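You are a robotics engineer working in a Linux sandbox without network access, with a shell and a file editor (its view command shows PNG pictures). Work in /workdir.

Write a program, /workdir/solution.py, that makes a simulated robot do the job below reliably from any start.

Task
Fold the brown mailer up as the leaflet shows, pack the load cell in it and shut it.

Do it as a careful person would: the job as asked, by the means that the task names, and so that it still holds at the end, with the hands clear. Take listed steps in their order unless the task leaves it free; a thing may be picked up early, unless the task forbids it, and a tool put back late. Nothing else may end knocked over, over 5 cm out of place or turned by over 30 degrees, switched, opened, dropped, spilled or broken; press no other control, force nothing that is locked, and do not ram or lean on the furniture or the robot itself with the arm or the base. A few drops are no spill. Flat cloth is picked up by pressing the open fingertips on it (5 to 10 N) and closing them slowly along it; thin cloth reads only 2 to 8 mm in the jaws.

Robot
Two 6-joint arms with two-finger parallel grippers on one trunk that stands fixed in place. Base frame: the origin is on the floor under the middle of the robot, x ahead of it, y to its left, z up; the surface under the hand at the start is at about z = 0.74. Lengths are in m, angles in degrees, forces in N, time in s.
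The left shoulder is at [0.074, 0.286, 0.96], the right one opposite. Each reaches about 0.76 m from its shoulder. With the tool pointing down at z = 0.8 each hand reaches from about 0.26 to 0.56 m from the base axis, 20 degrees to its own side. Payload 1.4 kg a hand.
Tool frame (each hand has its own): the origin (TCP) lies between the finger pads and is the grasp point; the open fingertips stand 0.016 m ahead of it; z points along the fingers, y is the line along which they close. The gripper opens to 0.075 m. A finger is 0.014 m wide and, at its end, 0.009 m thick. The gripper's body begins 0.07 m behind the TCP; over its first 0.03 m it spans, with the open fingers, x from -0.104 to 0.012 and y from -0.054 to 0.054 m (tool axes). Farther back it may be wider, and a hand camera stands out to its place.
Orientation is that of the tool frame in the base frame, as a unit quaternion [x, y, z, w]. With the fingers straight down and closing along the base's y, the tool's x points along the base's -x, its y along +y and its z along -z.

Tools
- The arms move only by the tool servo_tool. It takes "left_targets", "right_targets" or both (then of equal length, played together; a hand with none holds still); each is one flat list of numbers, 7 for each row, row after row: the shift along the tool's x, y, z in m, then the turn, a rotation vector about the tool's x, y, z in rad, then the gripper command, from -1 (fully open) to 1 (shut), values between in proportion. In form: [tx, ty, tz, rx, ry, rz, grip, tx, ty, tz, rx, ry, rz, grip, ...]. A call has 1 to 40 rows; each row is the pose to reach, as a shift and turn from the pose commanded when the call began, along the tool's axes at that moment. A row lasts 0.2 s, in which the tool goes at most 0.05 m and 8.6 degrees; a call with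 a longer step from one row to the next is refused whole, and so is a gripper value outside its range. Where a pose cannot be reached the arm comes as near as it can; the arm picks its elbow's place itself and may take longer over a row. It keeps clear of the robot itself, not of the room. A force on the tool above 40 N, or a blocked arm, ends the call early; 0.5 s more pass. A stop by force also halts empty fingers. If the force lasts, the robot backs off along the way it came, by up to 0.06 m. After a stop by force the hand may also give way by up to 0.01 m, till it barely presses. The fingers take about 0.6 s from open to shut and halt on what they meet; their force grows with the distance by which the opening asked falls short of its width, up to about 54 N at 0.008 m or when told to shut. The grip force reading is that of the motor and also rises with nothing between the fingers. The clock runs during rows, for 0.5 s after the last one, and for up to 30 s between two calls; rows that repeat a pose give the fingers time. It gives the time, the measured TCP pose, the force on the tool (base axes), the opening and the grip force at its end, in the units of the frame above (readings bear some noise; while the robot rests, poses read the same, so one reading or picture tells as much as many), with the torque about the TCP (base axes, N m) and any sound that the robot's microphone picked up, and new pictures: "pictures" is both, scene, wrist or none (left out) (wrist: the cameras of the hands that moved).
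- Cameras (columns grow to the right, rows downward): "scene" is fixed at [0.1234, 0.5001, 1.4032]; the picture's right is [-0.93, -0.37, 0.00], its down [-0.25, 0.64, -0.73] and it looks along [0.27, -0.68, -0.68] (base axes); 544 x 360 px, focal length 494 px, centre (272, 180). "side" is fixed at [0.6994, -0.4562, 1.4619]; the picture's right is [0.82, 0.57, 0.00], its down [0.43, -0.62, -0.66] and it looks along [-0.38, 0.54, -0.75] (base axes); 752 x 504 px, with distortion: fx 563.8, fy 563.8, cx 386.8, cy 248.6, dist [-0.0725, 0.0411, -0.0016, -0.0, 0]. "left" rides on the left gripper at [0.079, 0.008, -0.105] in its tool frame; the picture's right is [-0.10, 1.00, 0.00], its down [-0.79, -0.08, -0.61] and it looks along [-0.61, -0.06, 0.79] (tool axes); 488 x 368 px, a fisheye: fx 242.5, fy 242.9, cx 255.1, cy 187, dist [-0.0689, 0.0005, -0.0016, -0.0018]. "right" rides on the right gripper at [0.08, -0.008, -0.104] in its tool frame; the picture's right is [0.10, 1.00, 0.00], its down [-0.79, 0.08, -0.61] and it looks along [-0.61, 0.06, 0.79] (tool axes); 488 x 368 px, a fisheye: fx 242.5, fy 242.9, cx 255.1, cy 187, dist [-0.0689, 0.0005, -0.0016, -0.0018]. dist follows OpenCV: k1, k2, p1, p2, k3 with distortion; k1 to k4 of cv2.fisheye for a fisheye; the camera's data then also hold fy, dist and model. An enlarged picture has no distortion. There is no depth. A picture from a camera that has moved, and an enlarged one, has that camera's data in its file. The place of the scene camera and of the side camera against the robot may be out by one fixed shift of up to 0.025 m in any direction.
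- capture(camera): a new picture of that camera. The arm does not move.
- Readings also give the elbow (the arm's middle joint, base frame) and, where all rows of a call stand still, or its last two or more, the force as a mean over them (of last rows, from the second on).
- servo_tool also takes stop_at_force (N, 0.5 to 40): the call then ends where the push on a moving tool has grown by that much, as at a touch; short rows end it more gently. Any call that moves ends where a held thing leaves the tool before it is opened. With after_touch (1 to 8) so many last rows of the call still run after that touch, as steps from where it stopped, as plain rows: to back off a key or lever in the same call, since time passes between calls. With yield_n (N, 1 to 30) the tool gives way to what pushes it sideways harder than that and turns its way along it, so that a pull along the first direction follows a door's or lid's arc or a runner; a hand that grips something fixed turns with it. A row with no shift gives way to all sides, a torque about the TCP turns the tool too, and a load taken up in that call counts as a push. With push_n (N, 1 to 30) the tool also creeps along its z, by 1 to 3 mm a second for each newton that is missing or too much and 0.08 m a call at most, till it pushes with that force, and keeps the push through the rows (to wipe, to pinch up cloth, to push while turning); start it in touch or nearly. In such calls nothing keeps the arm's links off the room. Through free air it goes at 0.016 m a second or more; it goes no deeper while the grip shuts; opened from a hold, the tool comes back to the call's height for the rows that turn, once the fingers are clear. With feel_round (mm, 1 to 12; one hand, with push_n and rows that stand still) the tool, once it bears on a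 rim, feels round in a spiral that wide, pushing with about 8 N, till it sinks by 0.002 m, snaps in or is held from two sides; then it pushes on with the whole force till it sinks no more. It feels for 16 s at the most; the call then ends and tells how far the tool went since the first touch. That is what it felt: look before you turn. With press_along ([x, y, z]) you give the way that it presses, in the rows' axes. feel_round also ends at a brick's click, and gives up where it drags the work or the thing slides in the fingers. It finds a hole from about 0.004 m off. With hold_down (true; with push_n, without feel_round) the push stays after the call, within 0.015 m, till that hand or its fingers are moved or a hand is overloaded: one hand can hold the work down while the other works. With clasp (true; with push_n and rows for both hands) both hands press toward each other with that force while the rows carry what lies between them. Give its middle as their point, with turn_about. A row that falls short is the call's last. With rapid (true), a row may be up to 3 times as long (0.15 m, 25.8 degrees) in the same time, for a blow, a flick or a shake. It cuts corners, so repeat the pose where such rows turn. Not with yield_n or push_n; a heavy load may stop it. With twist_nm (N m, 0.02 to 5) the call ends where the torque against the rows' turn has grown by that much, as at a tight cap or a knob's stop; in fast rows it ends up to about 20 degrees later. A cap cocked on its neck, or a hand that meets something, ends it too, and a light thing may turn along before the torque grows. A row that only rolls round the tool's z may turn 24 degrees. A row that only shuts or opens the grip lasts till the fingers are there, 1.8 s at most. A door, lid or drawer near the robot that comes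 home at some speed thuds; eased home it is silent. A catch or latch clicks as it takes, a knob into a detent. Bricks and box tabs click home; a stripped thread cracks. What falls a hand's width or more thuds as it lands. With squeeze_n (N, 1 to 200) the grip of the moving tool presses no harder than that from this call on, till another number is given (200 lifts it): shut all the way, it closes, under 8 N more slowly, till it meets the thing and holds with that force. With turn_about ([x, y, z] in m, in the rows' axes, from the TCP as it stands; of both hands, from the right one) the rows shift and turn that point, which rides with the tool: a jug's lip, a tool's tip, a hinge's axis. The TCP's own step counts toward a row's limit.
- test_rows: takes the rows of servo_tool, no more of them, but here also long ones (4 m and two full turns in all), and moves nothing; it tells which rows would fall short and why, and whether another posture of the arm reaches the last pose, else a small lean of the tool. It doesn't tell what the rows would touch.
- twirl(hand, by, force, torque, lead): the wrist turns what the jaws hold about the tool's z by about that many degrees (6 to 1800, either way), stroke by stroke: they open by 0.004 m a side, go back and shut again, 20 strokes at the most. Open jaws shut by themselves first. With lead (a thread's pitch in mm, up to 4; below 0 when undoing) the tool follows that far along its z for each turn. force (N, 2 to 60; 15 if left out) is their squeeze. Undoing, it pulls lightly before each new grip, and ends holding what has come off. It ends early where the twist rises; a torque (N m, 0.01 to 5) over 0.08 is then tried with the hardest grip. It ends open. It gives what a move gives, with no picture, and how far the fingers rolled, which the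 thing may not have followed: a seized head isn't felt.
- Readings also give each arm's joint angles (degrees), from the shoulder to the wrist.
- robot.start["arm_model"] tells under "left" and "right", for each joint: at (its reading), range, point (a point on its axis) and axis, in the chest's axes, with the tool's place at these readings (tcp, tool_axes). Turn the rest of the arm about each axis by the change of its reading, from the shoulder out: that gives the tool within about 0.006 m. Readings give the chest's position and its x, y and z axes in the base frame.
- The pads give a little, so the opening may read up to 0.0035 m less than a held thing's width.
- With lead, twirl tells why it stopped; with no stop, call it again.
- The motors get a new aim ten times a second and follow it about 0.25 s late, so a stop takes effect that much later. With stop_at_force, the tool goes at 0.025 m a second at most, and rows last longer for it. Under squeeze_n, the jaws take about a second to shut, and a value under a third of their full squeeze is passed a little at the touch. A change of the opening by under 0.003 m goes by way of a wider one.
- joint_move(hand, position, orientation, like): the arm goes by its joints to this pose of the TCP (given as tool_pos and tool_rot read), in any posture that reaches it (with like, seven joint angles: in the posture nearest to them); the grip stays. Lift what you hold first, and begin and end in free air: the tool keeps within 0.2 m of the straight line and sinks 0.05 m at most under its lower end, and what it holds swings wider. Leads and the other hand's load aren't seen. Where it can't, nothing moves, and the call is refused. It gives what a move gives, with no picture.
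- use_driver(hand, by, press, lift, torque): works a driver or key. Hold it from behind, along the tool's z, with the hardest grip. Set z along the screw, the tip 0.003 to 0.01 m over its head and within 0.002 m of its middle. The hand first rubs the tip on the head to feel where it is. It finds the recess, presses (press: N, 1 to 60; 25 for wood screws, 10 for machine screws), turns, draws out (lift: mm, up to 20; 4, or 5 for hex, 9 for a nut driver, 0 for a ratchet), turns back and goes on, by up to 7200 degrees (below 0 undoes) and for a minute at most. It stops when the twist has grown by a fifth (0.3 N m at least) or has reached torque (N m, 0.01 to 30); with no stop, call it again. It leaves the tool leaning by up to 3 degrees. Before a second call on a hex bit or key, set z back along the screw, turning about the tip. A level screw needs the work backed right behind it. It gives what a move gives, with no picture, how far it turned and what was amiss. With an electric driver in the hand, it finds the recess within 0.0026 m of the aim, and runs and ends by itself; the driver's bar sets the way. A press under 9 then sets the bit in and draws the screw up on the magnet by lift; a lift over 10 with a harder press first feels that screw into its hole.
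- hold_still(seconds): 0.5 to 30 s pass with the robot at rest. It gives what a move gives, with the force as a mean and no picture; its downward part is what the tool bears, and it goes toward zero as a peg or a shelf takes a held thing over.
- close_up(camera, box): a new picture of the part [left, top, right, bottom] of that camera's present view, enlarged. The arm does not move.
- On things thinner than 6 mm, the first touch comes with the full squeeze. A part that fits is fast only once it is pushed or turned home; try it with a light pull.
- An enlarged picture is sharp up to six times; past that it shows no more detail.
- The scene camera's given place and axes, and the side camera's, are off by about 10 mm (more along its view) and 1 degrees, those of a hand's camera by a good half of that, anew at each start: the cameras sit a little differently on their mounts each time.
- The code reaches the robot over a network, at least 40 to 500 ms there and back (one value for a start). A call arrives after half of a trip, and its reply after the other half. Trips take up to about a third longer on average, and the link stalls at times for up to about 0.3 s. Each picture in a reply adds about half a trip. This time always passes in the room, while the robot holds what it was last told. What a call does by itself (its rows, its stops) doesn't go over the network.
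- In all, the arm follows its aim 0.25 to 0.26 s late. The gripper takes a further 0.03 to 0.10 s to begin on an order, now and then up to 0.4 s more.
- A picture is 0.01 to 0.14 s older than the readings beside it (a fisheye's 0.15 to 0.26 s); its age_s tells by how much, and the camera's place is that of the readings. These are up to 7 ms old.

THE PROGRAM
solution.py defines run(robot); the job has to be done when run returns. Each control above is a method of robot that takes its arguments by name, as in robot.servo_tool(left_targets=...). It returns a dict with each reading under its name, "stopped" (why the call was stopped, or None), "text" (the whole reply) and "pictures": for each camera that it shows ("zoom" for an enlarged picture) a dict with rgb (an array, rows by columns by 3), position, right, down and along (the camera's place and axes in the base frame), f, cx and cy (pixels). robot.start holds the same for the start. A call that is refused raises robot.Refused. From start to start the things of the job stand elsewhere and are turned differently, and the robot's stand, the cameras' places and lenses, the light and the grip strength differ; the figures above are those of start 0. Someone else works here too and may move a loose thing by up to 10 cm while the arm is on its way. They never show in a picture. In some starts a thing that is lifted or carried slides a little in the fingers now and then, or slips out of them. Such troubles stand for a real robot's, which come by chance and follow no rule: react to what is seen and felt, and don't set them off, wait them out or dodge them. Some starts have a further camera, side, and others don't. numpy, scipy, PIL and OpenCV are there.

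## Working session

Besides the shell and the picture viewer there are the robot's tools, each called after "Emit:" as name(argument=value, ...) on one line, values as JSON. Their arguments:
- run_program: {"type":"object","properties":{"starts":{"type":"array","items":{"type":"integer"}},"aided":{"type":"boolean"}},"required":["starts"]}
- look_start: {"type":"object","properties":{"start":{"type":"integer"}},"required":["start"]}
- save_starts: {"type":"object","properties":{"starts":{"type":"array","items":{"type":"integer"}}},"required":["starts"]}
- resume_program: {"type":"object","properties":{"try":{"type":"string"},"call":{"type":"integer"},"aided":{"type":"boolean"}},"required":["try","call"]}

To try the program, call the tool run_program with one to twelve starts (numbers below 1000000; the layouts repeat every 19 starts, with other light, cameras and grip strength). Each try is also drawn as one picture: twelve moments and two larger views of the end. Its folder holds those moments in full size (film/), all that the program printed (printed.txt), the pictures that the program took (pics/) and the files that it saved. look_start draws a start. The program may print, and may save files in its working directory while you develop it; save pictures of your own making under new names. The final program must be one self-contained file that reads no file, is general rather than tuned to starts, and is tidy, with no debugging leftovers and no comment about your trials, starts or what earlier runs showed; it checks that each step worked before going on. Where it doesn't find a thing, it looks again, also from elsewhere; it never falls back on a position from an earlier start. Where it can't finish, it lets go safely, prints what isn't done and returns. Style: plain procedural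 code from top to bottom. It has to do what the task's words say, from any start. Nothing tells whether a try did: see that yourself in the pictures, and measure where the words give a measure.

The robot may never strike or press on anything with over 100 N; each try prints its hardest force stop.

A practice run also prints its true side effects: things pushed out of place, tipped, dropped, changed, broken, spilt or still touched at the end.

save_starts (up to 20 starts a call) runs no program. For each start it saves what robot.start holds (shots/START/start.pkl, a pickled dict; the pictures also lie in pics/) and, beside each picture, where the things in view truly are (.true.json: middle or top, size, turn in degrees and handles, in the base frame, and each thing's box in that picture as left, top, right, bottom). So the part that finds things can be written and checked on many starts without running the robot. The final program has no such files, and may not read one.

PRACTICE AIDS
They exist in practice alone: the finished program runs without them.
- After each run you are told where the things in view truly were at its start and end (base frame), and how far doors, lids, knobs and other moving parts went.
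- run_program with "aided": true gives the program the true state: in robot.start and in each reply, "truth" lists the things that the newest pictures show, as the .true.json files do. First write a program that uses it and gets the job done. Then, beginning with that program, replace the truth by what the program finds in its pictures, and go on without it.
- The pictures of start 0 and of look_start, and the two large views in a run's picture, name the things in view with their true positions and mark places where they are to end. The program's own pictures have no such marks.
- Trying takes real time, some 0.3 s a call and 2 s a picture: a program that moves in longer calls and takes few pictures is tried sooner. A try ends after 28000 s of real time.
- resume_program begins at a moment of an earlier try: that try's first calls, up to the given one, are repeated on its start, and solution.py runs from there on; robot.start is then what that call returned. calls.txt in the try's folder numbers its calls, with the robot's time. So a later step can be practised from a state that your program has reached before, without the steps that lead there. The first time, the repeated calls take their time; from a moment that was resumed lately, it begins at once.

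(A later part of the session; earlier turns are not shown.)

```bash
cd /workdir; sed -n 1,470p src/p4.py
```

```text
# ---------------------------------------------------------------- making room

def outline_on_table(frame):
    places, _, owners = COARSE_RIM
    points = place_points(placed_panels(frame, S['angles']), places, owners)
    return points[points[:, 2] < TABLE + 70, :2]


def kept_clear(frame):
    """The nearest pose at which the mailer lies on the table, clear of the leaflet, the tape and the cell."""
    area, frame = S['area'], frame.copy()
    for _ in range(40):
        outline = outline_on_table(frame)
        push = np.array([min(area['far'] - 15 - outline[:, 0].max(), 0),
                         max(area['tape'] - 20 - outline[:, 1].min(), 0)], float)
        push += [max(area['near'] + 70 - frame[0, 3], 0), min(area['left'] - 70 - frame[1, 3], 0)]
        push += unit(frame[:2, 3] - S['cell']) * max(55 - norm(outline - S['cell'], axis=1).min(), 0)
        if norm(push) < 1:
            break
        frame[:2, 3] += unit(push) * min(norm(push), 10)
    return frame


def cell_key(place, turn, gap, load=0):
    return key(place, turn, (0, 0, 2), gap, load * Z, FLOOR_PLAN)


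def cell_turns(hand, end, headings):
    """The hand's turns for picking the cell up and for setting it down: alike in lean, so that it stays level."""
    start = np.r_[S['cell'], 23]

    def room(place, turn):
        keys = [cell_key(place + up * Z, turn, 66) for up in (0, 50, 100)]
        return min(15, room_for(hand, keys), *[room_by_card(k) + 12 for k in keys[1:]])

    def option(place, choices, by):
        return max(((room(place, turn), turn) for turn in (lean(a, a, by) for a in choices)), key=lambda pair: pair[0])

    around = towards_shoulder(hand, start) + np.array([0, 25, -25, 50, -50, 80, -80])
    plans = [(option(start, around, by), option(end, headings, by)) for by in (38, 45, 30, 22, 52, 15, 5)]
    (_, pick), (_, drop) = max(plans, key=lambda plan: min(plan[0][0], plan[1][0]))
    return pick, drop


def pick_cell(hand, end, headings):
    """Grip the cell, after a last look from just above it; gives that key and the turn for setting it down."""
    for _ in range(4):
        pick, drop = cell_turns(hand, end, headings)
        k = cell_key([*S['cell'], 23], pick, 75)
        travel(hand, vary(k, 100 * Z), squeeze_n=200)
        move(hand, vary(k, 62 * Z), hold=2)
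        if cell_seen_near(glance(hand), S['cell'], 14, least=0.5):
            k = cell_key([*S['cell'], 23], pick, 75)
            move(hand, vary(k, 35 * Z), k, step=12, hold=1)
            move(hand, vary(k, gap=0), hold=2, squeeze_n=30)
            if 46 < opening(hand) < 66:
                return vary(k, gap=0), drop
            move(hand, k, hold=2, squeeze_n=200)
        move(hand, vary(k, 100 * Z))
        look_for_cell(hand)
    raise Trouble('the load cell was missed')


def carry_cell(hand, route, headings):
    """Take the cell along these places of its foot; at the last one, the hand leans to one of the headings."""
    route = np.array(route) + 23 * Z
    k, drop = pick_cell(hand, route[-1], headings)
    k, down = vary(k, push=CELL_WEIGHT * Z), cell_key(route[-1], drop, 0, CELL_WEIGHT)
    swing = spin_of(drop @ k['turn'].T)
    crossing = [vary(k, u * (route[0] - k['place']) + (1 - u) * 20 * Z, turn=spin(u * swing) @ k['turn'])
                for u in np.linspace(0, 1, 6)]
    entering = [vary(down, place=place) for place in route[1:-1]] + [vary(down, 12 * Z)]
    for keys in (crossing, entering, [down, eased(down)]):
        move(hand, *keys, step=20 if keys is crossing else 12, hold=1)
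        S['cell'] = apply(tool_pose(hand), down['point'])[:2]
        if opening(hand) < 46:
            raise Trouble('the load cell slipped out')
    down = eased(down, gap=min(opening(hand) + 12, 75))
    move(hand, down, hold=1, squeeze_n=200)
    move(hand, backed(down, 24, 25), backed(down, 24, 80), step=15)


def set_cell_aside():
    """Stand the cell in the far corner by the tape, unless it is out of the way already."""
    park('left')
    look_for_cell('right')
    area, (x, y) = S['area'], S['cell']
    corner = np.array([min(area['far'] - 55, 600), area['tape']])
    if x < corner[0] - 25 or y > corner[1] + 25:
        outline = outline_on_table(S['mailer'])
        spots = [corner + shift for shift in ((0, 0), (0, -20), (-20, -20), (0, -40), (-30, -40))]
        spot = max(spots, key=lambda spot: min(norm(outline - spot, axis=1).min(), 45))
        carry_cell('right', [(*spot, 20), (*spot, 0)], towards_shoulder('right', spot) + np.array([0, 25, -25]))
        look_for_cell('right')
    park('right')


# ---------------------------------------------------------------- the front wall

def heel_key(x, y, camera, by, gap, push, span=None):
    """The rear finger on the card at (x, y), and the hand rolled back about it."""
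    turn = lean(camera, 90, by)
    point = (0, np.sign(turn[1, 1]) * ((span or gap) / 2 + 7.5), END[2])
    return key((x, y, CARD), turn, point, gap, push)


def lever_plan(frame):
    """The hand, its place along the front wall and its camera's side with most room to lever the wall up."""
    def room(hand, x, camera):
        keys = [heel_key(x, y, camera, by, 62, -20 * Z) for y, by in ((-30, -3), (-44, 28), (-17, 24))]
        return room_for(hand, [vary(k, frame=frame) for k in keys + [eased(keys[0], 70 * Z)]])

    return max((min(room(*plan), 30), plan) for plan in product(HANDS, (22, -22), (0, 180)))


def slide_within_reach():
    """Drag and turn the flat blank under two fingertips, towards a pose in which its front wall can be worked."""
    start = planar(S['mailer'])
    changes = product(range(-120, 161, 40), range(-120, 121, 60), (0, -25, 25, -50, 50))
    changes = [np.r_[kept_clear(on_table(*start + change))[:2, 3] - start[:2], change[2]] for change in changes]
    change = max(changes, key=lambda change: lever_plan(on_table(*start + change))[0] - norm(change * [1, 1, 3]) / 25)
    frames = [on_table(*start + u * change) for u in np.linspace(0, 1, 7)]

    def stroke(hand, camera, by):
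        heading = towards_shoulder(hand, start) - start[2] + camera
        turn = lean(heading, heading, by)
        return [key((0, 35, CARD), turn, END + tip(turn, -Z) * X, 56, -9 * Z, frame) for frame in frames]

    def room(plan):
        keys = stroke(*plan)
        return min(25, room_for(plan[0], [eased(keys[0], 70 * Z), *keys[::2], eased(keys[-1], 70 * Z)]))

    plan = max(product(HANDS, (0, 45, -45, 90, -90, 135, -135), (5, -10, 20, -25)), key=room)
    hand, keys = plan[0], stroke(*plan)
    park(OTHER[hand])
    travel(hand, eased(keys[0], 70 * Z))
    move(hand, eased(keys[0], 8 * Z))
    move(hand, eased(keys[0]), keys[0], step=8, hold=1)
    pull = 3 * unit(np.r_[change[:2], 0])
    move(hand, *[vary(k, push=k['push'] + pull @ k['frame'][:3, :3]) for k in keys], step=12, turn=4, hold=1)
    S['mailer'] = frames[-1]
    here = eased(keys[-1], place=fingertips(hand, keys[-1]['point']) * [1, 1, 0] + CARD * Z)
    move(hand, here, vary(here, 70 * Z), step=20)
    look(hand, 25)


def wedge_edge(hand, x, camera, gaps):
    """Squeeze the flat front wall's edge against a finger on its crease, and roll back to lift it."""
    turn = lean(camera, 90, -3.2)
    inwards = np.sign(turn[1, 1])
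    k = key((x, -48, 1.9), turn, (0, 19 * inwards, END[2]), 62)
    travel(hand, vary(k, 60 * Z))
    move(hand, vary(k, 8 * Z), hold=1)
    move(hand, k, vary(k, push=-22 * Z), step=8, hold=1)
    move(hand, vary(k, push=-22 * Z, gap=gaps[0]), hold=1, squeeze_n=20)
    edge = fingertips(hand, (0, -inwards * opening(hand) / 2, END[2]))[1]
    keys = [heel_key(x, edge + max(gap, 42) + 7.5, camera, by, gap, (0, 1, by / 9 - 22), max(gap, 42))
            for by, gap in zip((0, 4, 9, 15, 22, 28, 34), gaps[1:] + gaps[-1:] * 3)]
    expect(12, front=15)
    keys = keys[:5] + [k for k in keys[5:] if leeway(hand, k) > 12]
    move(hand, *keys, hold=1)
    k = vary(keys[-1], push=-4 * Z, gap=opening(hand) + 12)
    move(hand, k, eased(k, (0, -4, 10)), squeeze_n=200)
    move(hand, eased(k, (0, -4, 40), turn=lean(camera, 90, 20)), eased(k, (0, 10, 70), turn=lean(camera, 90, 8)))


def lever_wall(hand, x, camera):
    """With one finger on the base and the other pressed on the raised edge, roll back; then close on the wall."""
    def at(by, angle, pinch):
        edge = on_panel('front', 0, -92.4, {'front': angle})[0] - [0, heel, CARD]
        span = edge @ [0, -cos(by), sin(by)] - 7.5
        return heel_key(x, heel, camera, by, span - pinch, (0, 2, -15), span)

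    now, heel = S['angles']['front'], -17
    rolls = [0, 6, 12, 18] + [by for by in (22, 26) if leeway(hand, at(by, 50, 0)) > 9 and now + 2.4 * by < 90]
    rising = [at(by, now + 1.4 * by, 8) for by in rolls]
    closing = [at(rolls[-1], angle, 4) for angle in np.linspace(now + 1.4 * rolls[-1], 108, 7)[1:]]
    k = heel_key(x, heel, camera, 0, 75, -15 * Z)
    travel(hand, eased(k, 75 * Z))
    move(hand, eased(k, 45 * Z), hold=1)
    move(hand, eased(k, 7 * Z), step=12)
    move(hand, eased(k), k, step=8)
    expect(16, front=42)
    move(hand, rising[0], hold=1, squeeze_n=10)
    move(hand, *rising[1:], hold=1)
    move(hand, *closing, hold=4)
    k = heel_key(x, heel, camera, rolls[-1], 72, -4 * Z)
    move(hand, vary(closing[-1], push=-8 * Z), k, eased(k, 4 * Z), step=10, squeeze_n=200)
    move(hand, eased(k, (0, -4, 35), turn=lean(camera, 90, 10)), eased(k, 80 * Z, turn=lean(camera, 90, 0)))


def raise_front_wall():
    """Lever the front wall up until it stays steep enough to be pinched from above."""
    wedges = [(50, 47, 44, 41, 39), (46, 46, 42, 39, 39), (44, 44, 44, 40, 40)]
    looker, wanted = None, 12
    for _ in range(18):
        if looker and S['angles']['front'] > 42:
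            return
        room, (hand, x, camera) = lever_plan(S['mailer'])
        if room < wanted and looker:
            slide_within_reach()
            looker, wanted = 'either', max(wanted - 3, 0)
        elif looker != hand:
            park(OTHER[hand])
            look(hand)
            looker = hand
        elif S['angles']['front'] < 8:
            wedge_edge(hand, x, camera, wedges[0])
            wedges.append(wedges.pop(0))
            look(hand)
        else:
            lever_wall(hand, x, camera)
            look(hand)
    raise Trouble('the front wall does not come up')


# ---------------------------------------------------------------- holding the mailer by its front wall

def wall_key(grasp, angle, gap=0, force=0, facing=None):
    """Fingers astride the front wall at (x, y) of the blank, tilted along it; facing turns the hand alone."""
    x, y, tilt, side = grasp
    frame = panel_frames({'front': angle if facing is None else facing})['front']
    along, across = frame[:3, :3] @ rz(90 + tilt)[:, 0], side * frame[:3, 2]
    return key(on_panel('front', x, y, {'front': angle}, -CARD / 2)[0],
               np.stack([np.cross(across, along), across, along], 1), END, gap, -force * Z)


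def grip_wall(hand, grasp, facing):
    now = S['angles']['front']
    k = wall_key(grasp, now, 30 + 0.5 * max(facing - now - 15, 0), facing=facing)
    travel(hand, backed(k, 50, 50))
    move(hand, backed(k, 30, 10), hold=1)
    move(hand, k, step=8, hold=1)
    pinch_shut(hand, k, 'front wall')


def carry_plan(goal):
    """The hand and grasp that take the mailer farthest towards the goal, and the keys of that way."""
    start, now = planar(S['mailer']), S['angles']['front']
    change = planar(goal) - start
    short = wrap(change[2])
    grasps = [(x, -66, 0, side) for x in (22, -22) for side in (1, -1)]
    grasps += [(s * x, y, s * tilt, -s) for x, y, tilt in ((28, -72, 25), (31, -80, 45)) for s in (1, -1)]
    best = (-np.inf, None)
    for turn in [short] + [short - 360 * np.sign(short)] * int(abs(short) > 140):
        frames = [kept_clear(on_table(*start + u * np.r_[change[:2], turn])) for u in np.linspace(0, 1, 13)]
        for hand, grasp in product(HANDS, grasps):
            facings = [a for a in now + np.array([10, 20, 30, 40]) if room_for(
                hand, [backed(wall_key(grasp, now, 40, facing=a), *off) for off in ((0, 0), (50, 50))]) > 8]
            keys = []
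            for frame in frames if facings else []:
                options = (vary(wall_key(grasp, a, force=1), frame=frame) for a in (88, 78, 98, 68))
                k = next((k for k in options if room_for(hand, [k, backed(k, 60)]) > 8), None)
                if k is None:
                    break
                keys.append(k)
            if keys:
                left = (13 - len(keys)) / 12
                score = -(abs(turn) + norm(change[:2])) * left - 0.1 * (abs(grasp[2]) + facings[0] + abs(turn))
                if score > best[0]:
                    best = (score, (hand, grasp, facings[0], keys))
    if best[1] is None:
        raise Trouble('no hand reaches the front wall')
    return best[1]


def lies_at(goal, within):
    error = planar(goal) - planar(S['mailer'])
    return norm(error[:2]) < within and abs(wrap(error[2])) < within / 3


def carry_to(goal):
    """Slide the mailer to this pose by its front wall, taking a new grip where a wrist runs out of turn."""
    looker, goal = None, kept_clear(goal)
    for _ in range(8):
        if lies_at(goal, 22):
            return
        hand, grasp, facing, keys = carry_plan(goal)
        if hand != looker:
            park(OTHER[hand])
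            look(hand)
            looker = hand
            continue
        rest = S['angles']['front']
        grip_wall(hand, grasp, facing)
        move(hand, wall_key(grasp, facing, force=2), *keys, step=20, turn=6, hold=1)
        S['mailer'] = keys[-1]['frame']
        options = (wall_key(grasp, a) for a in rest + np.array([5, 15, 25]))
        k = next((k for k in options if room_for(hand, [k, backed(k, 60)]) > 8), eased(keys[-1]))
        move(hand, k, turn=5)
        k = vary(k, -5 * Y, gap=44)
        move(hand, k, step=2, squeeze_n=200)
        move(hand, backed(k, 60))
        expect(8, front=max(rest, 53))
        look(hand, 14)
    raise Trouble('the mailer does not come to its place')


def carry_to_bench():
    """Bring the mailer within reach of both hands, with room for the right one beside it."""
    area = S['area']
    carry_to(on_table(np.clip(area['far'] - 130, 403, 415), max(area['tape'] + 260, 40), -89))
    S['bench'] = S['mailer']


def side_grasp(hand, y=-80):
    return 31 * SIDE[hand], y, 48 * SIDE[hand], -SIDE[hand]


def let_go(hand):
    """Take this hand off the front wall; one that nothing else holds is first eased back."""
    if hand in S['holds']:
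        k = eased(S['holds'].pop(hand))
        if not S['holds'] and not side_is_locked('left'):
            k = tilted(k, -44 * Y, rx(17))
            expect(12, front=62)
        move(hand, k, turn=4, hold=1)
        k = vary(k, gap=22)
        move(hand, k, squeeze_n=200)
        move(hand, backed(k, 25), backed(k, 50, 40), backed(k, 70, 90))


def hold_front(hand, y=-80):
    """Have this hand, leaning to its own side, hold the front wall upright; the other one lets go of it."""
    if hand not in S['holds']:
        if not S['holds']:
            park(OTHER[hand])
        look(hand)
        grasp = side_grasp(hand, y)
        grip_wall(hand, grasp, min(max(S['angles']['front'] + 6, 65), 90))
        S['holds'][hand] = None
        let_go(OTHER[hand])
        if S['clicked'] and S['angles']['front'] < 80:
            move(hand, wall_key(grasp, 75, force=7), wall_key(grasp, 102, force=8), step=8, turn=4, hold=3)
        if not lies_at(S['bench'], 30):
            move(hand, wall_key(grasp, 90, force=1), step=8, turn=4)
            S['mailer'] = S['bench']
        S['holds'][hand] = wall_key(grasp, 90, force=3)
        move(hand, S['holds'][hand], step=8, turn=4, hold=2)
        expect(4, front=90)


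# ---------------------------------------------------------------- the back wall

def behind_lid(radius, angle):
    return key((0, 44 + radius * cos(angle), radius * sin(angle)), lean(180, 90, 62), (0, -7.5, END[2]))


def get_under_lid():
    """Tip the blank up by its front wall, and put the left fingers under the lid's end."""
    under, grasp, rest = lean(180, 90, 50), (-22, -66, 0, 1), S['angles']['front']
    travel('left', key((0, 262, 90), under))
    move('left', key((0, 262, 12), under))
    grip_wall('right', grasp, rest + 8)
    move('right', wall_key(grasp, rest), vary(wall_key(grasp, 30), 18 * Z),
         vary(wall_key(grasp, min(rest - 22, 30)), 36 * Z), turn=4, hold=2)
    move('left', key((0, 192, 14), under), step=20, hold=1)
    k = wall_key(grasp, rest - 8)
    move('right', vary(k, 10 * Z), k, step=8, turn=4, hold=1)
    k = vary(k, gap=30)
    move('right', k, hold=1, squeeze_n=200)
    move('right', backed(k, 40), backed(k, 55, 25), hold=1)


def crease_back_wall():
    """While the right hand pins the base, swing the lid over and press the wall well beyond upright."""
    turn, start = lean(180, -90, 40), S['angles']['back']
    press = key((0, -22, CARD), turn, tip(turn, -Z), 0, -20 * Z)
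    if start < 15:
        get_under_lid()
    else:
        travel('left', behind_lid(215, start - 8))
        move('left', behind_lid(190, start - 12), behind_lid(149, start - 12))
    travel('right', eased(press, (0, -10, 90)))
    move('right', eased(press, 25 * Z), hold=1)
    move('right', eased(press), press, step=8, hold=1)
    swing = [behind_lid(150.5 - angle / 8, angle) for angle in (12, 25, 40, 55, 70, 85, 100, 112) if angle > start - 12]
    down = [behind_lid(*spot) for spot in ((139, 100), (140, 85), (138, 70), (120, 66), (90, 63), (60, 58), (42, 54))]
    over = [touch('back', 0, 86, {'back': angle}, lean(180, 90, by), force=force) for angle, by, force in
            ((70, 60, 2), (85, 55, 3), (100, 50, 3.5), (110, 45, 4), (120, 40, 4), (128, 35, 4))]
    flat = [vary(touch('back', 0, 86, {'back': angle}, lean(180, 90, by)), push=np.array([0, -1, -7]))
            for angle, by in ((128, 35), (141, 30))]
    move('left', *swing, step=15, hold=1)
    move('left', *down, *over, flat[0], step=15, hold=1)
    move('right', eased(press), backed(press, 110), vary(backed(press, 110), -80 * Y), step=20)
    move('left', flat[1], step=6, hold=1)
    wait(5)
    move('left', *[eased(k) for k in (over + flat)[::-1]], backed(over[0], 110), step=15)
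    park('left')
    expect(10, front=S['angles']['front'], lid=2)
    expect(28, back=80)


def raise_back_wall():
    for _ in range(4):
        if S['angles']['back'] < 45:
            carry_to(on_table(415, np.clip(S['area']['tape'] + 140, 0, 60), 5))
            park('left')
            look('right')
        crease_back_wall()
        look('right')
        if S['angles']['back'] > 76:
            return
    raise Trouble('the back wall does not stay up')


# ---------------------------------------------------------------- ears and side walls

def side_lean(hand, camera, towards, by):
    """As lean, with the azimuths meant for the right hand and mirrored for the left."""
    return lean(camera, towards, by) if SIDE[hand] > 0 else lean(180 - camera, 180 - towards, by)


def fold_ear(hand, wall):
    s, name = SIDE[hand], wall + 'ear' + TAG[hand]

    def at(angle, slant, off=0, force=0):
        if wall == 'front':
            y, turn = -63, side_lean(hand, -20, -20, 46)
        else:
            y, turn = 68, side_lean(hand, np.interp(angle, [0, 50], [-75 + slant / 2, -100]),
                                    np.interp(angle, [10, 60], [slant, -60]), 52)
        return touch(name, s * 99, y, {**S['angles'], name: angle}, turn, off, force)

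    off = 12 if wall == 'front' else 18
    slant = max((0, -12, -24, -34), key=lambda slant: min(leeway(hand, at(0, slant, off)), 12))
    start, keys = at(0, slant, off), [at(angle, slant, force=1.5) for angle in np.linspace(10, 155, 9)]
    travel(hand, vary(start, (s * 50, 0, 80)))
    move(hand, vary(start, (s * 30, 0, 8)), start)
    move(hand, *keys, step=12, hold=6)
    move(hand, *[eased(k) for k in keys[:2:-2]], eased(keys[3], (s * 40, 0, 40)), eased(keys[3], (s * 50, 0, 80)))
    expect(34, **{name: 82})


def fold_ears(hand):
    hold_front(OTHER[hand])
    look(hand)
    for _ in range(3):
        walls = [wall for wall in ('back', 'front') if S['angles'][wall + 'ear' + TAG[hand]] < 60]
        if not walls:
            return
        for wall in walls:
            fold_ear(hand, wall)
        look(hand, 5)
    raise Trouble(f'the {hand} ears do not stay in')


def side_turn(hand, outwards, forwards):
    """Fingers closing across the side wall, the hand leant outwards and to the front."""
    return rx(forwards) @ ry(SIDE[hand] * outwards) @ lean(-90, 0, 0)


def side_names(hand):
    return [name + TAG[hand] for name in ('outer', 'top', 'inner')]


def roll_keys(hand):
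    """The inner finger takes the side flap up and over; the outer one comes to lie behind the outer wall."""
    s, keys = SIDE[hand], []
    for *bends, outwards, gap, force in (
            (15, 3, 2, 55, 0, 1), (35, 5, 3, 55, 0, 1), (55, 6, 4, 50, 0, 1), (75, 8, 5, 45, 0, 1),
            (90, 12, 8, 40, 10, 2), (90, 35, 10, 40, 30, 3), (90, 60, 10, 40, 45, 3),
            (90, 85, 10, 40, None, 3), (90, 100, 12, 38, None, 4)):
        angles, turn = dict(zip(side_names(hand), bends)), side_turn(hand, outwards, min(10 + bends[0] / 4, 30))
        place, way = on_panel('inner' + TAG[hand], s * 162, -6, angles)
        if gap is None:
            gap = (74.6 - s * place[0]) / cos(outwards) - abs(tip(turn, way, 0, -s * X)[1])
        keys.append(key(place, turn, tip(turn, way, gap, -s * X), gap, force * way))
    return keys
```

```bash
cd /workdir; sed -n 470,900p src/p4.py
```

```text
def side_state(hand, *bends):
    return dict(zip(side_names(hand), bends))


def lift_side(hand):
    """Bring the side flap upright; to get under a flat one, the holding hand tips the mailer."""
    s, other, keys = SIDE[hand], OTHER[hand], roll_keys(hand)
    held, turn, outer = S['holds'][other], keys[0]['turn'], S['angles']['outer' + TAG[hand]]
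    if outer < 20:
        k = key((s * 207, -8, 7), turn, tip(turn, -Z))
        travel(hand, vary(k, (s * 10, 0, 90)))
        move(hand, k)
        move(other, eased(held), tilted(eased(held), -s * 73.2 * X, ry(-s * 12), 4 * Z), hold=2)
        move(hand, vary(k, (-s * 44, 0, 2)), hold=1)
        move_both({other: held, hand: keys[0]}, step=10, turn=4)
    else:
        k = touch('inner' + TAG[hand], s * 162, -6, S['angles'], keys[1]['turn'], 14)
        travel(hand, vary(k, (s * 40, 0, 90)))
        move(hand, vary(k, (s * 40, 0, 10)), k)
    move(hand, *keys[1 + (outer > 30) + (outer > 55):4], step=15, hold=1)
    return keys


def raise_right_side():
    hold_front('left')
    look('right')
    keys = lift_side('right')
    move('right', keys[4], hold=2)
    move('right', eased(keys[3]), eased(keys[2]), backed(keys[2], 40), backed(keys[2], 40, 70))
    expect(18, outerR=42)
    look('right', 5)
    if S['angles']['outerR'] < 22:
        raise Trouble('the right side wall does not come up')


def side_key(hand, outwards, gap, x, force=0, y=1, z=14, forwards=38):
    """Fingers astride the side wall, the outer one at x."""
    s, turn = SIDE[hand], side_turn(hand, outwards, forwards)
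    return key((s * x, y, z), turn, (0, s * np.sign(turn[0, 1]) * gap / 2, END[2]), gap, -force * Z)


def gather_side(hand):
    """With the outer finger, bring up a side wall that has been rolled over before and has sprung back."""
    s, name, turn = SIDE[hand], 'outer' + TAG[hand], side_turn(hand, 40, 30)

    def at(angle, off=0):
        place, _ = on_panel(name, s * np.interp(angle, [30, 90], [112, 92]), -6, {name: angle}, off)
        return key(place, turn, (0, s * np.sign(turn[0, 1]) * 36, END[2]), 72)

    now = max(S['angles'][name], 30)
    travel(hand, vary(at(now, 8), (s * 45, 0, 90)))
    move(hand, vary(at(now, 8), (s * 35, 0, 5)), at(now, 8), hold=1)
    move(hand, *[at(angle) for angle in np.linspace(now, 90, 4)], step=8, hold=1)


def doubt_side(hand):
    """Unless its tab has clicked, a side wall that is let go may be found in any of its states."""
    expect(3, **side_state(hand, 90, 82, 98))
    if not S['clicked']:
        expect(6, **side_state(hand, 50, 52, 65))
        suspect(side_state(hand, 0, 0, 0), side_state(hand, 45, 3, 2), side_state(hand, 90, 82, 98))


def tuck_side(hand):
    """Roll the inner wall over the ears and down into the tray, between the fingers."""
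    if S['angles']['inner' + TAG[hand]] > 30:
        gather_side(hand)
        keys = roll_keys(hand)[7:]
    else:
        keys = lift_side(hand)[4:]
    move(hand, *keys, step=8, hold=1)
    move(hand, side_key(hand, 28, 46, 76, 2, -3, 13, 32), side_key(hand, 15, 42, 76, 2, -1, 13, 35),
         side_key(hand, 5, 38, 76, 1), step=8, turn=4, hold=2)
    move(hand, side_key(hand, 0, 13, 76, z=16), step=4, hold=1)


def seat_tab(hand):
    """Squeeze the inner wall against the outer one, and rock them inwards till the tab clicks into the base."""
    s = SIDE[hand]
    move(hand, side_key(hand, 0, 0, 69.7, z=16), hold=1, squeeze_n=10)
    if not 6 < opening(hand) < 16:
        raise Trouble(f'the {hand} inner wall did not come down')
    place = fingertips(hand) * [0, 1, 1] + s * 69.7 * X

    def rocked(by, force):
        return key(place, side_turn(hand, -by, 38), END, 0, -force * Z)

    for by, force in ((0, 5), (7, 5), (10, 5), (13, 5), (16, 5), (0, 8), (8, 8), (12, 8), (16, 8)):
        if not S['clicked'] and between_arms(hand, key_pose(rocked(by, force)), 10) > 5:
            move(hand, rocked(by, force), step=10, turn=2, hold=2, squeeze_n=12)
    move(hand, rocked(0, 3), turn=3, hold=2)


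def leave_side(hand):
    k = side_key(hand, 0, 26, 82.7) if S['clicked'] else side_key(hand, 20, 60, 95)
    move(hand, k, step=8, hold=1, squeeze_n=200)
    move(hand, vary(k, (0, -10, 50)), step=15)
    move(hand, vary(k, (SIDE[hand] * 40, -5, 110)))


def crease(name, angles, along):
    """A point on a lid panel's crease, the way the unbent panel points from it, and the way it folds."""
    frame = panel_frames({**angles, name: 0})[name]
    _, point, axis, _ = PANELS[name]
    return apply(frame, point + along * abs(axis)), frame[:3, :3] @ np.cross(Z, axis), frame[:3, 2]


def wing_turn(hand, angles):
    """Fingers pointing in at a wing and closing across the lid, the hand raised a little along the lid."""
    tilt = 38 if hand == 'left' else 16
    _, out, fold = crease('wing' + TAG[hand], angles, 0)
    up = np.cross(out, fold)
    up *= np.sign(up[2])
    along, down = -out * cos(tilt) - up * sin(tilt), out * sin(tilt) - up * cos(tilt)
    return np.stack([down, np.cross(along, down), along], 1)


def lid_key(hand, angles, gap=0, force=0):
    """Fingers astride the lid, from its side and across the flat wing."""
    point, out, _ = crease('wing' + TAG[hand], angles, 132)
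    return key(point - 18 * out, wing_turn(hand, angles), END, gap, -force * Z)


def grip_lid(hand):
    k = lid_key(hand, S['angles'], 44)
    travel(hand, vary(k, (SIDE[hand] * 80, 0, 50)))
    move(hand, vary(k, (SIDE[hand] * 70, 0, 10)), hold=1)
    move(hand, k, step=10, hold=1)
    pinch_shut(hand, k, 'lid')


def leave_lid(hand, k):
    k = eased(k, gap=44)
    move(hand, vary(k, gap=0), turn=4, hold=1)
    move(hand, k, squeeze_n=200)
    move(hand, vary(k, (SIDE[hand] * 75, 0, 10)), vary(k, (SIDE[hand] * 80, 0, 50)), step=15)


def seat_with_lid_drawn(hand):
    """Seat the tab while the other hand holds the back wall upright: its ear cannot enter a locked wall."""
    other, own_frame = OTHER[hand], S['mailer']
    move(hand, side_key(hand, 0, 13, 76, z=16), step=4, hold=1)
    let_go(other)
    expect(4, **side_state(hand, 90, 82, 98))
    look(other, 8)
    grip_lid(other)
    keys = [lid_key(other, {'back': back}, force=force) for back, force in ((80, 1), (93, 4), (86, 0))]
    move(other, *keys[int(S['angles']['back'] > 75):2], step=6, turn=4, hold=2)
    expect(12, back=86)
    S['mailer'] = own_frame
    seat_tab(hand)
    leave_lid(other, keys[2])


def side_is_locked(hand):
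    return S['angles']['outer' + TAG[hand]] > 75 and S['angles']['inner' + TAG[hand]] > 85


def close_side(hand):
    for _ in range(3):
        hold_front(OTHER[hand], -80 if hand == 'left' else -83)
        look(hand, 5)
        if side_is_locked(hand):
            return
        S['clicked'] = False
        try:
            tuck_side(hand)
            if S['angles']['back'] > 80:
                seat_tab(hand)
            if not S['clicked']:
                seat_with_lid_drawn(hand)
            leave_side(hand)
        finally:
            doubt_side(hand)
        look(hand, 5)
        if side_is_locked(hand):
            return
    raise Trouble(f'the {hand} inner wall did not lock')


# ---------------------------------------------------------------- packing

def cell_is_packed():
    look('right')
    look_for_cell('right')
    x, y, _ = apply(inv(S['mailer']), [*S['cell'], TABLE])
    return abs(x) < 45 and abs(y) < 22


def pack_cell():
    """Stand the cell in the middle of the tray."""
    let_go('left')
    park('left')
    if not cell_is_packed():
        route = apply(S['mailer'], [(165, -10, 20), (135, -10, 72), (0, -4, 72), (0, 4, 55), (0, 4, CARD)])
        carry_cell('right', route - TABLE * Z, planar(S['mailer'])[2] + np.array([-90, -75, -60, -45, -30]))
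        if not cell_is_packed():
            raise Trouble('the load cell is not in the tray')


# ---------------------------------------------------------------- the lid

def curl_key(name, angles, along, turn, radius, angle, gap, force=0, off=0):
    """The leading finger behind a wing or the flap that is bent this far."""
    point, out, fold = crease(name, angles, along)
    way = cos(angle) * fold - sin(angle) * out
    place = point + radius * (cos(angle) * out + sin(angle) * fold) - (CARD / 2 + off) * way
    return key(place, turn, tip(turn, way, gap, fold), gap, force * way)


def clamp_key(hand, angles, gap=0, depth=12, off=-CARD):
    """Fingers astride the lid and its doubled wing, the rear one that far behind the lid."""
    turn = wing_turn(hand, angles)
    point, out, fold = crease('wing' + TAG[hand], angles, 134)
    return key(point - depth * out - (CARD / 2 + off) * fold, turn,
               (0, -np.sign(turn[:, 1] @ fold) * gap / 2, END[2]), gap)


def fold_wing(hand, squeeze):
    """Curl a wing right over, and squeeze it flat on the lid."""
    s, name, angles = SIDE[hand], 'wing' + TAG[hand], dict(S['angles'])
    turn = wing_turn(hand, angles)
    stages = [(0, 0, 0, 12), (10, 0, 1), (30, 10, 2.5), (50, 30, 3), (70, 44, 3), (90, 44, 3), (110, 42, 3), (130, 38, 3)]
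    if angles[name] > 70:
        stages = [(90, 44, 0, 14)] + stages[-2:]
    keys = [curl_key(name, angles, 136, turn, 30, *stage) for stage in stages]
    travel(hand, vary(keys[0], (s * 55, 0, 50)))
    move(hand, vary(keys[0], (s * 30, 0, 5)), hold=1)
    expect(30, **{name: 90})
    move(hand, *keys, step=8, hold=1)
    move(hand, vary(clamp_key(hand, angles, 20, 30, 0), push=-2 * s * X), step=8, hold=1)
    settle(hand, clamp_key(hand, angles, 13), X, step=6)
    move(hand, clamp_key(hand, angles), hold=2, squeeze_n=squeeze)
    if not 1.5 < opening(hand) < 9:
        expect(40, **{name: 50})
        raise Trouble(f'the {hand} wing did not fold')
    expect(3, **{name: 170})


def wing_keys(hand):
    """The keys at which a hand holds its doubled wing and lets go of it."""
    return clamp_key(hand, S['angles']), clamp_key(hand, S['angles'], 52, off=4)


def leave_wing(hand, clamp, clear):
    move(hand, clamp, hold=1)
    move(hand, clear, hold=1, squeeze_n=200)
    expect(20, **{'wing' + TAG[hand]: 97})
    move(hand, vary(clear, SIDE[hand] * 70 * X), step=12)
    move(hand, vary(clear, (SIDE[hand] * 100, 0, 50)))


def flap_turn(forwards):
    return rx(forwards) @ lean(180, 180, 30)


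def vee_key(angles, forwards, radius, force):
    """The front finger on the bent flap and the rear one on the lid, so that the flap cannot spring back."""
    turn, bend = flap_turn(forwards), angles['flap']
    point, out, fold = crease('flap', angles, -5)
    way = cos(bend) * fold - sin(bend) * out
    side, rear, front = np.sign(turn[:, 1] @ fold), tip(turn, fold) * X, tip(turn, way) * X
    place = point + radius * (cos(bend) * out + sin(bend) * fold) - CARD / 2 * way + turn @ (rear - front)
    gap = (place - point + CARD / 2 * fold) @ fold / abs(turn[:, 1] @ fold)
    return key(place - side * gap * turn[:, 1], turn, rear + [0, -side * gap / 2, END[2]], gap, force * fold)


def fold_right_wing():
    """Fold this wing and keep hold of it, while the left hand steadies the lid, or else the front wall."""
    if S['angles']['wingR'] > 130:
        expect(20, wingR=100)
    park('right')
    look('left')
    steady = lid_key('left', S['angles'], force=5)
    if S['angles']['wingL'] < 70:
        grip_lid('left')
        move('left', steady)
    else:
        hold_front('left')
    look('right', 5)
    fold_wing('right', 50)
    if S['holds']:
        let_go('left')
    else:
        leave_lid('left', steady)
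    if S['angles']['lid'] > 15:
        expect(6, back=86, lid=5)
    clamp, clear = wing_keys('right')
    move('right', vary(clamp, push=Y - 7 * Z), step=8, turn=4, hold=1)
    expect(4, lid=S['angles']['lid'])
    return clamp, clear


def fold_left_wing():
    look('left', 5)
    if S['angles']['wingL'] < 75:
        fold_wing('left', 15)
        leave_wing('left', *wing_keys('left'))
        look('left', 5)
    if S['angles']['wingL'] < 75:
        raise Trouble('the left wing does not stay in')


def fold_flap(angles, clamp):
    """Curl the flap over while the right hand holds the lid, and keep it so between the left hand's fingers."""
    def at(angle, force=0, off=0):
        turn, gap = flap_turn(np.interp(angle, [25, 108], [20, 5])), np.interp(angle, [10, 70], [0, 43])
        return curl_key('flap', angles, -5, turn, 32, angle, gap, force, off)

    rest = max(angles['flap'], 0)
    travel('left', vary(at(rest, off=14), 45 * Z))
    move('left', at(rest, off=14), step=15, hold=1)
    expect(30, flap=55)
    for angle in (8, 22, 38, 55, 70, 90, 108):
        if angle > min(rest, 100):
            k = at(angle, min(1.2 + (angle - rest) / 12, 5))
            move_both({'left': k, 'right': vary(clamp, push=-0.6 * k['push'] * Y - 7 * Z)}, step=10, hold=1)
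    if fingertips('left', k['point'])[2] > k['place'][2] + 12:
        raise Trouble('the tuck flap did not bend')
    move_both({'left': vee_key({**angles, 'flap': 110}, 0, 26, 0), 'right': vary(clamp, push=-7 * Z)},
              step=8, turn=4, hold=2, squeeze_n=30)


def shut_lid():
    """Fold the wings and the flap, swing the lid down so that they enter the tray, and press it home."""
    clamp, clear = fold_right_wing()
    fold_left_wing()
    upright = dict(S['angles'])
    fold_flap(upright, clamp)
    leave_wing('right', clamp, clear)
    park('right')
    expect(8, front=82, back=88, flap=88)
    expect(30, lid=70)
    for rise, lid, flap, forwards, radius, force in (
            (0.3, 20, 113, 0, 26, 1.5), (0.7, 35, 115, 0, 26, 2), (1, 48, 115, 5, 26, 2.5), (1, 60, 113, 12, 23, 2.5),
            (1, 70, 107, 15, 20, 3)):
        angles = {'back': upright['back'] + rise * (89 - upright['back']), 'lid': lid, 'flap': flap}
        move('left', vee_key(angles, forwards, radius, force), step=8, turn=4, hold=1)

    def pressed(lid, forwards, gap, force):
        return touch('lid', -5, 152, {'back': 90, 'lid': lid}, flap_turn(forwards), 0, force, gap, Y)

    move('left', pressed(72, 5, 50, 3.5), pressed(72, 0, 60, 3.5), step=8, turn=4, hold=1, squeeze_n=200)
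    move('left', pressed(82, 0, 60, 4), pressed(90, 0, 60, 5), pressed(90, 0, 60, 10), step=6, hold=3)
    k = pressed(90, 0, 60, 0)
    move('left', k, vary(k, 15 * Z), vary(k, (-30, 0, 70)), step=10)
    expect(12, lid=92)
    suspect({'lid': 55, 'flap': 50})
    look('left')
    if S['angles']['back'] + S['angles']['lid'] < 172:
        raise Trouble('the lid does not stay shut')


def square_front():
    """With one finger holding the lid down, draw the front wall upright with the other."""
    turn = flap_turn(12)

    def astride(gap, push):
        return key((-28, 2, 48.5), turn, tip(turn, -Z) * X + [0, np.sign(turn[1, 1]) * gap / 2, END[2]], gap, push)

    look('left')
    k = astride(72, (0, 0, 0))
    travel('left', vary(k, 70 * Z))
    move('left', vary(k, 25 * Z), hold=1)
    move('left', k, astride(72, (0, 0, -8)), step=8, hold=1)
    for gap in (56, 50, 46, 42):
        move('left', astride(gap, (0, 2, -8)), hold=1, squeeze_n=14)
    wait(5)
    move('left', astride(66, (0, 0, -6)), hold=1, squeeze_n=200)
    k = astride(66, (0, 0, 0))
    move('left', k, vary(k, 15 * Z), vary(k, (-30, 0, 70)), step=10)
    expect(8, front=88, back=90, lid=92)
    look('left')
    if S['angles']['front'] < 83 or S['angles']['back'] + S['angles']['lid'] < 174:
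        raise Trouble('the box is not square and shut')


# ---------------------------------------------------------------- the job

STEPS = (
    ('find the blank', survey),
    ('calibrate the arms', calibrate),
    ('set the load cell aside', set_cell_aside),
    ('raise the front wall', raise_front_wall),
    ('raise the back wall', raise_back_wall),
    ('turn the mailer to face the robot', carry_to_bench),
    ('fold the left ears in', lambda: fold_ears('left')),
    ('fold the right ears in', lambda: fold_ears('right')),
    ('raise the right side wall', raise_right_side),
    ('roll the left side wall over', lambda: close_side('left')),
    ('roll the right side wall over', lambda: close_side('right')),
    ('pack the load cell', pack_cell),
    ('shut the lid', shut_lid),
    ('square the front wall', square_front))


def begin(robot):
    pictures = robot.start['pictures']
    S.clear()
    S.update(robot=robot, reply=robot.start, clicked=False, holds={}, adrift=set())
    S.update(mailer=None, angles=dict.fromkeys(PANELS, 0), unsure={}, maybe=())
    S['aim'] = {hand: reading(hand) for hand in HANDS}
    S['gap'] = {hand: opening(hand) for hand in HANDS}
    S['offsets'] = {hand: np.zeros(6) for hand in HANDS}
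    S['gains'] = {hand: white_balance(pictures[hand]) for hand in HANDS}
    S['mounts'] = S['stated mounts'] = {hand: inv(reading(hand)) @ stated_camera(pictures[hand]) for hand in HANDS}


def attempt(name, step):
    for _ in range(5):
        try:
            step()
            return True
        except Trouble as trouble:
            print(f'Trying to {name}: {trouble}.')
            stand_back()
    return False


def run(robot):
    begin(robot)
    for index, (name, step) in enumerate(STEPS):
        if not attempt(name, step):
            print('Not done: ' + '; '.join(name for name, _ in STEPS[index:]) + '.')
            return
    stand_back()
    print('The mailer is folded, packed and shut.')
```

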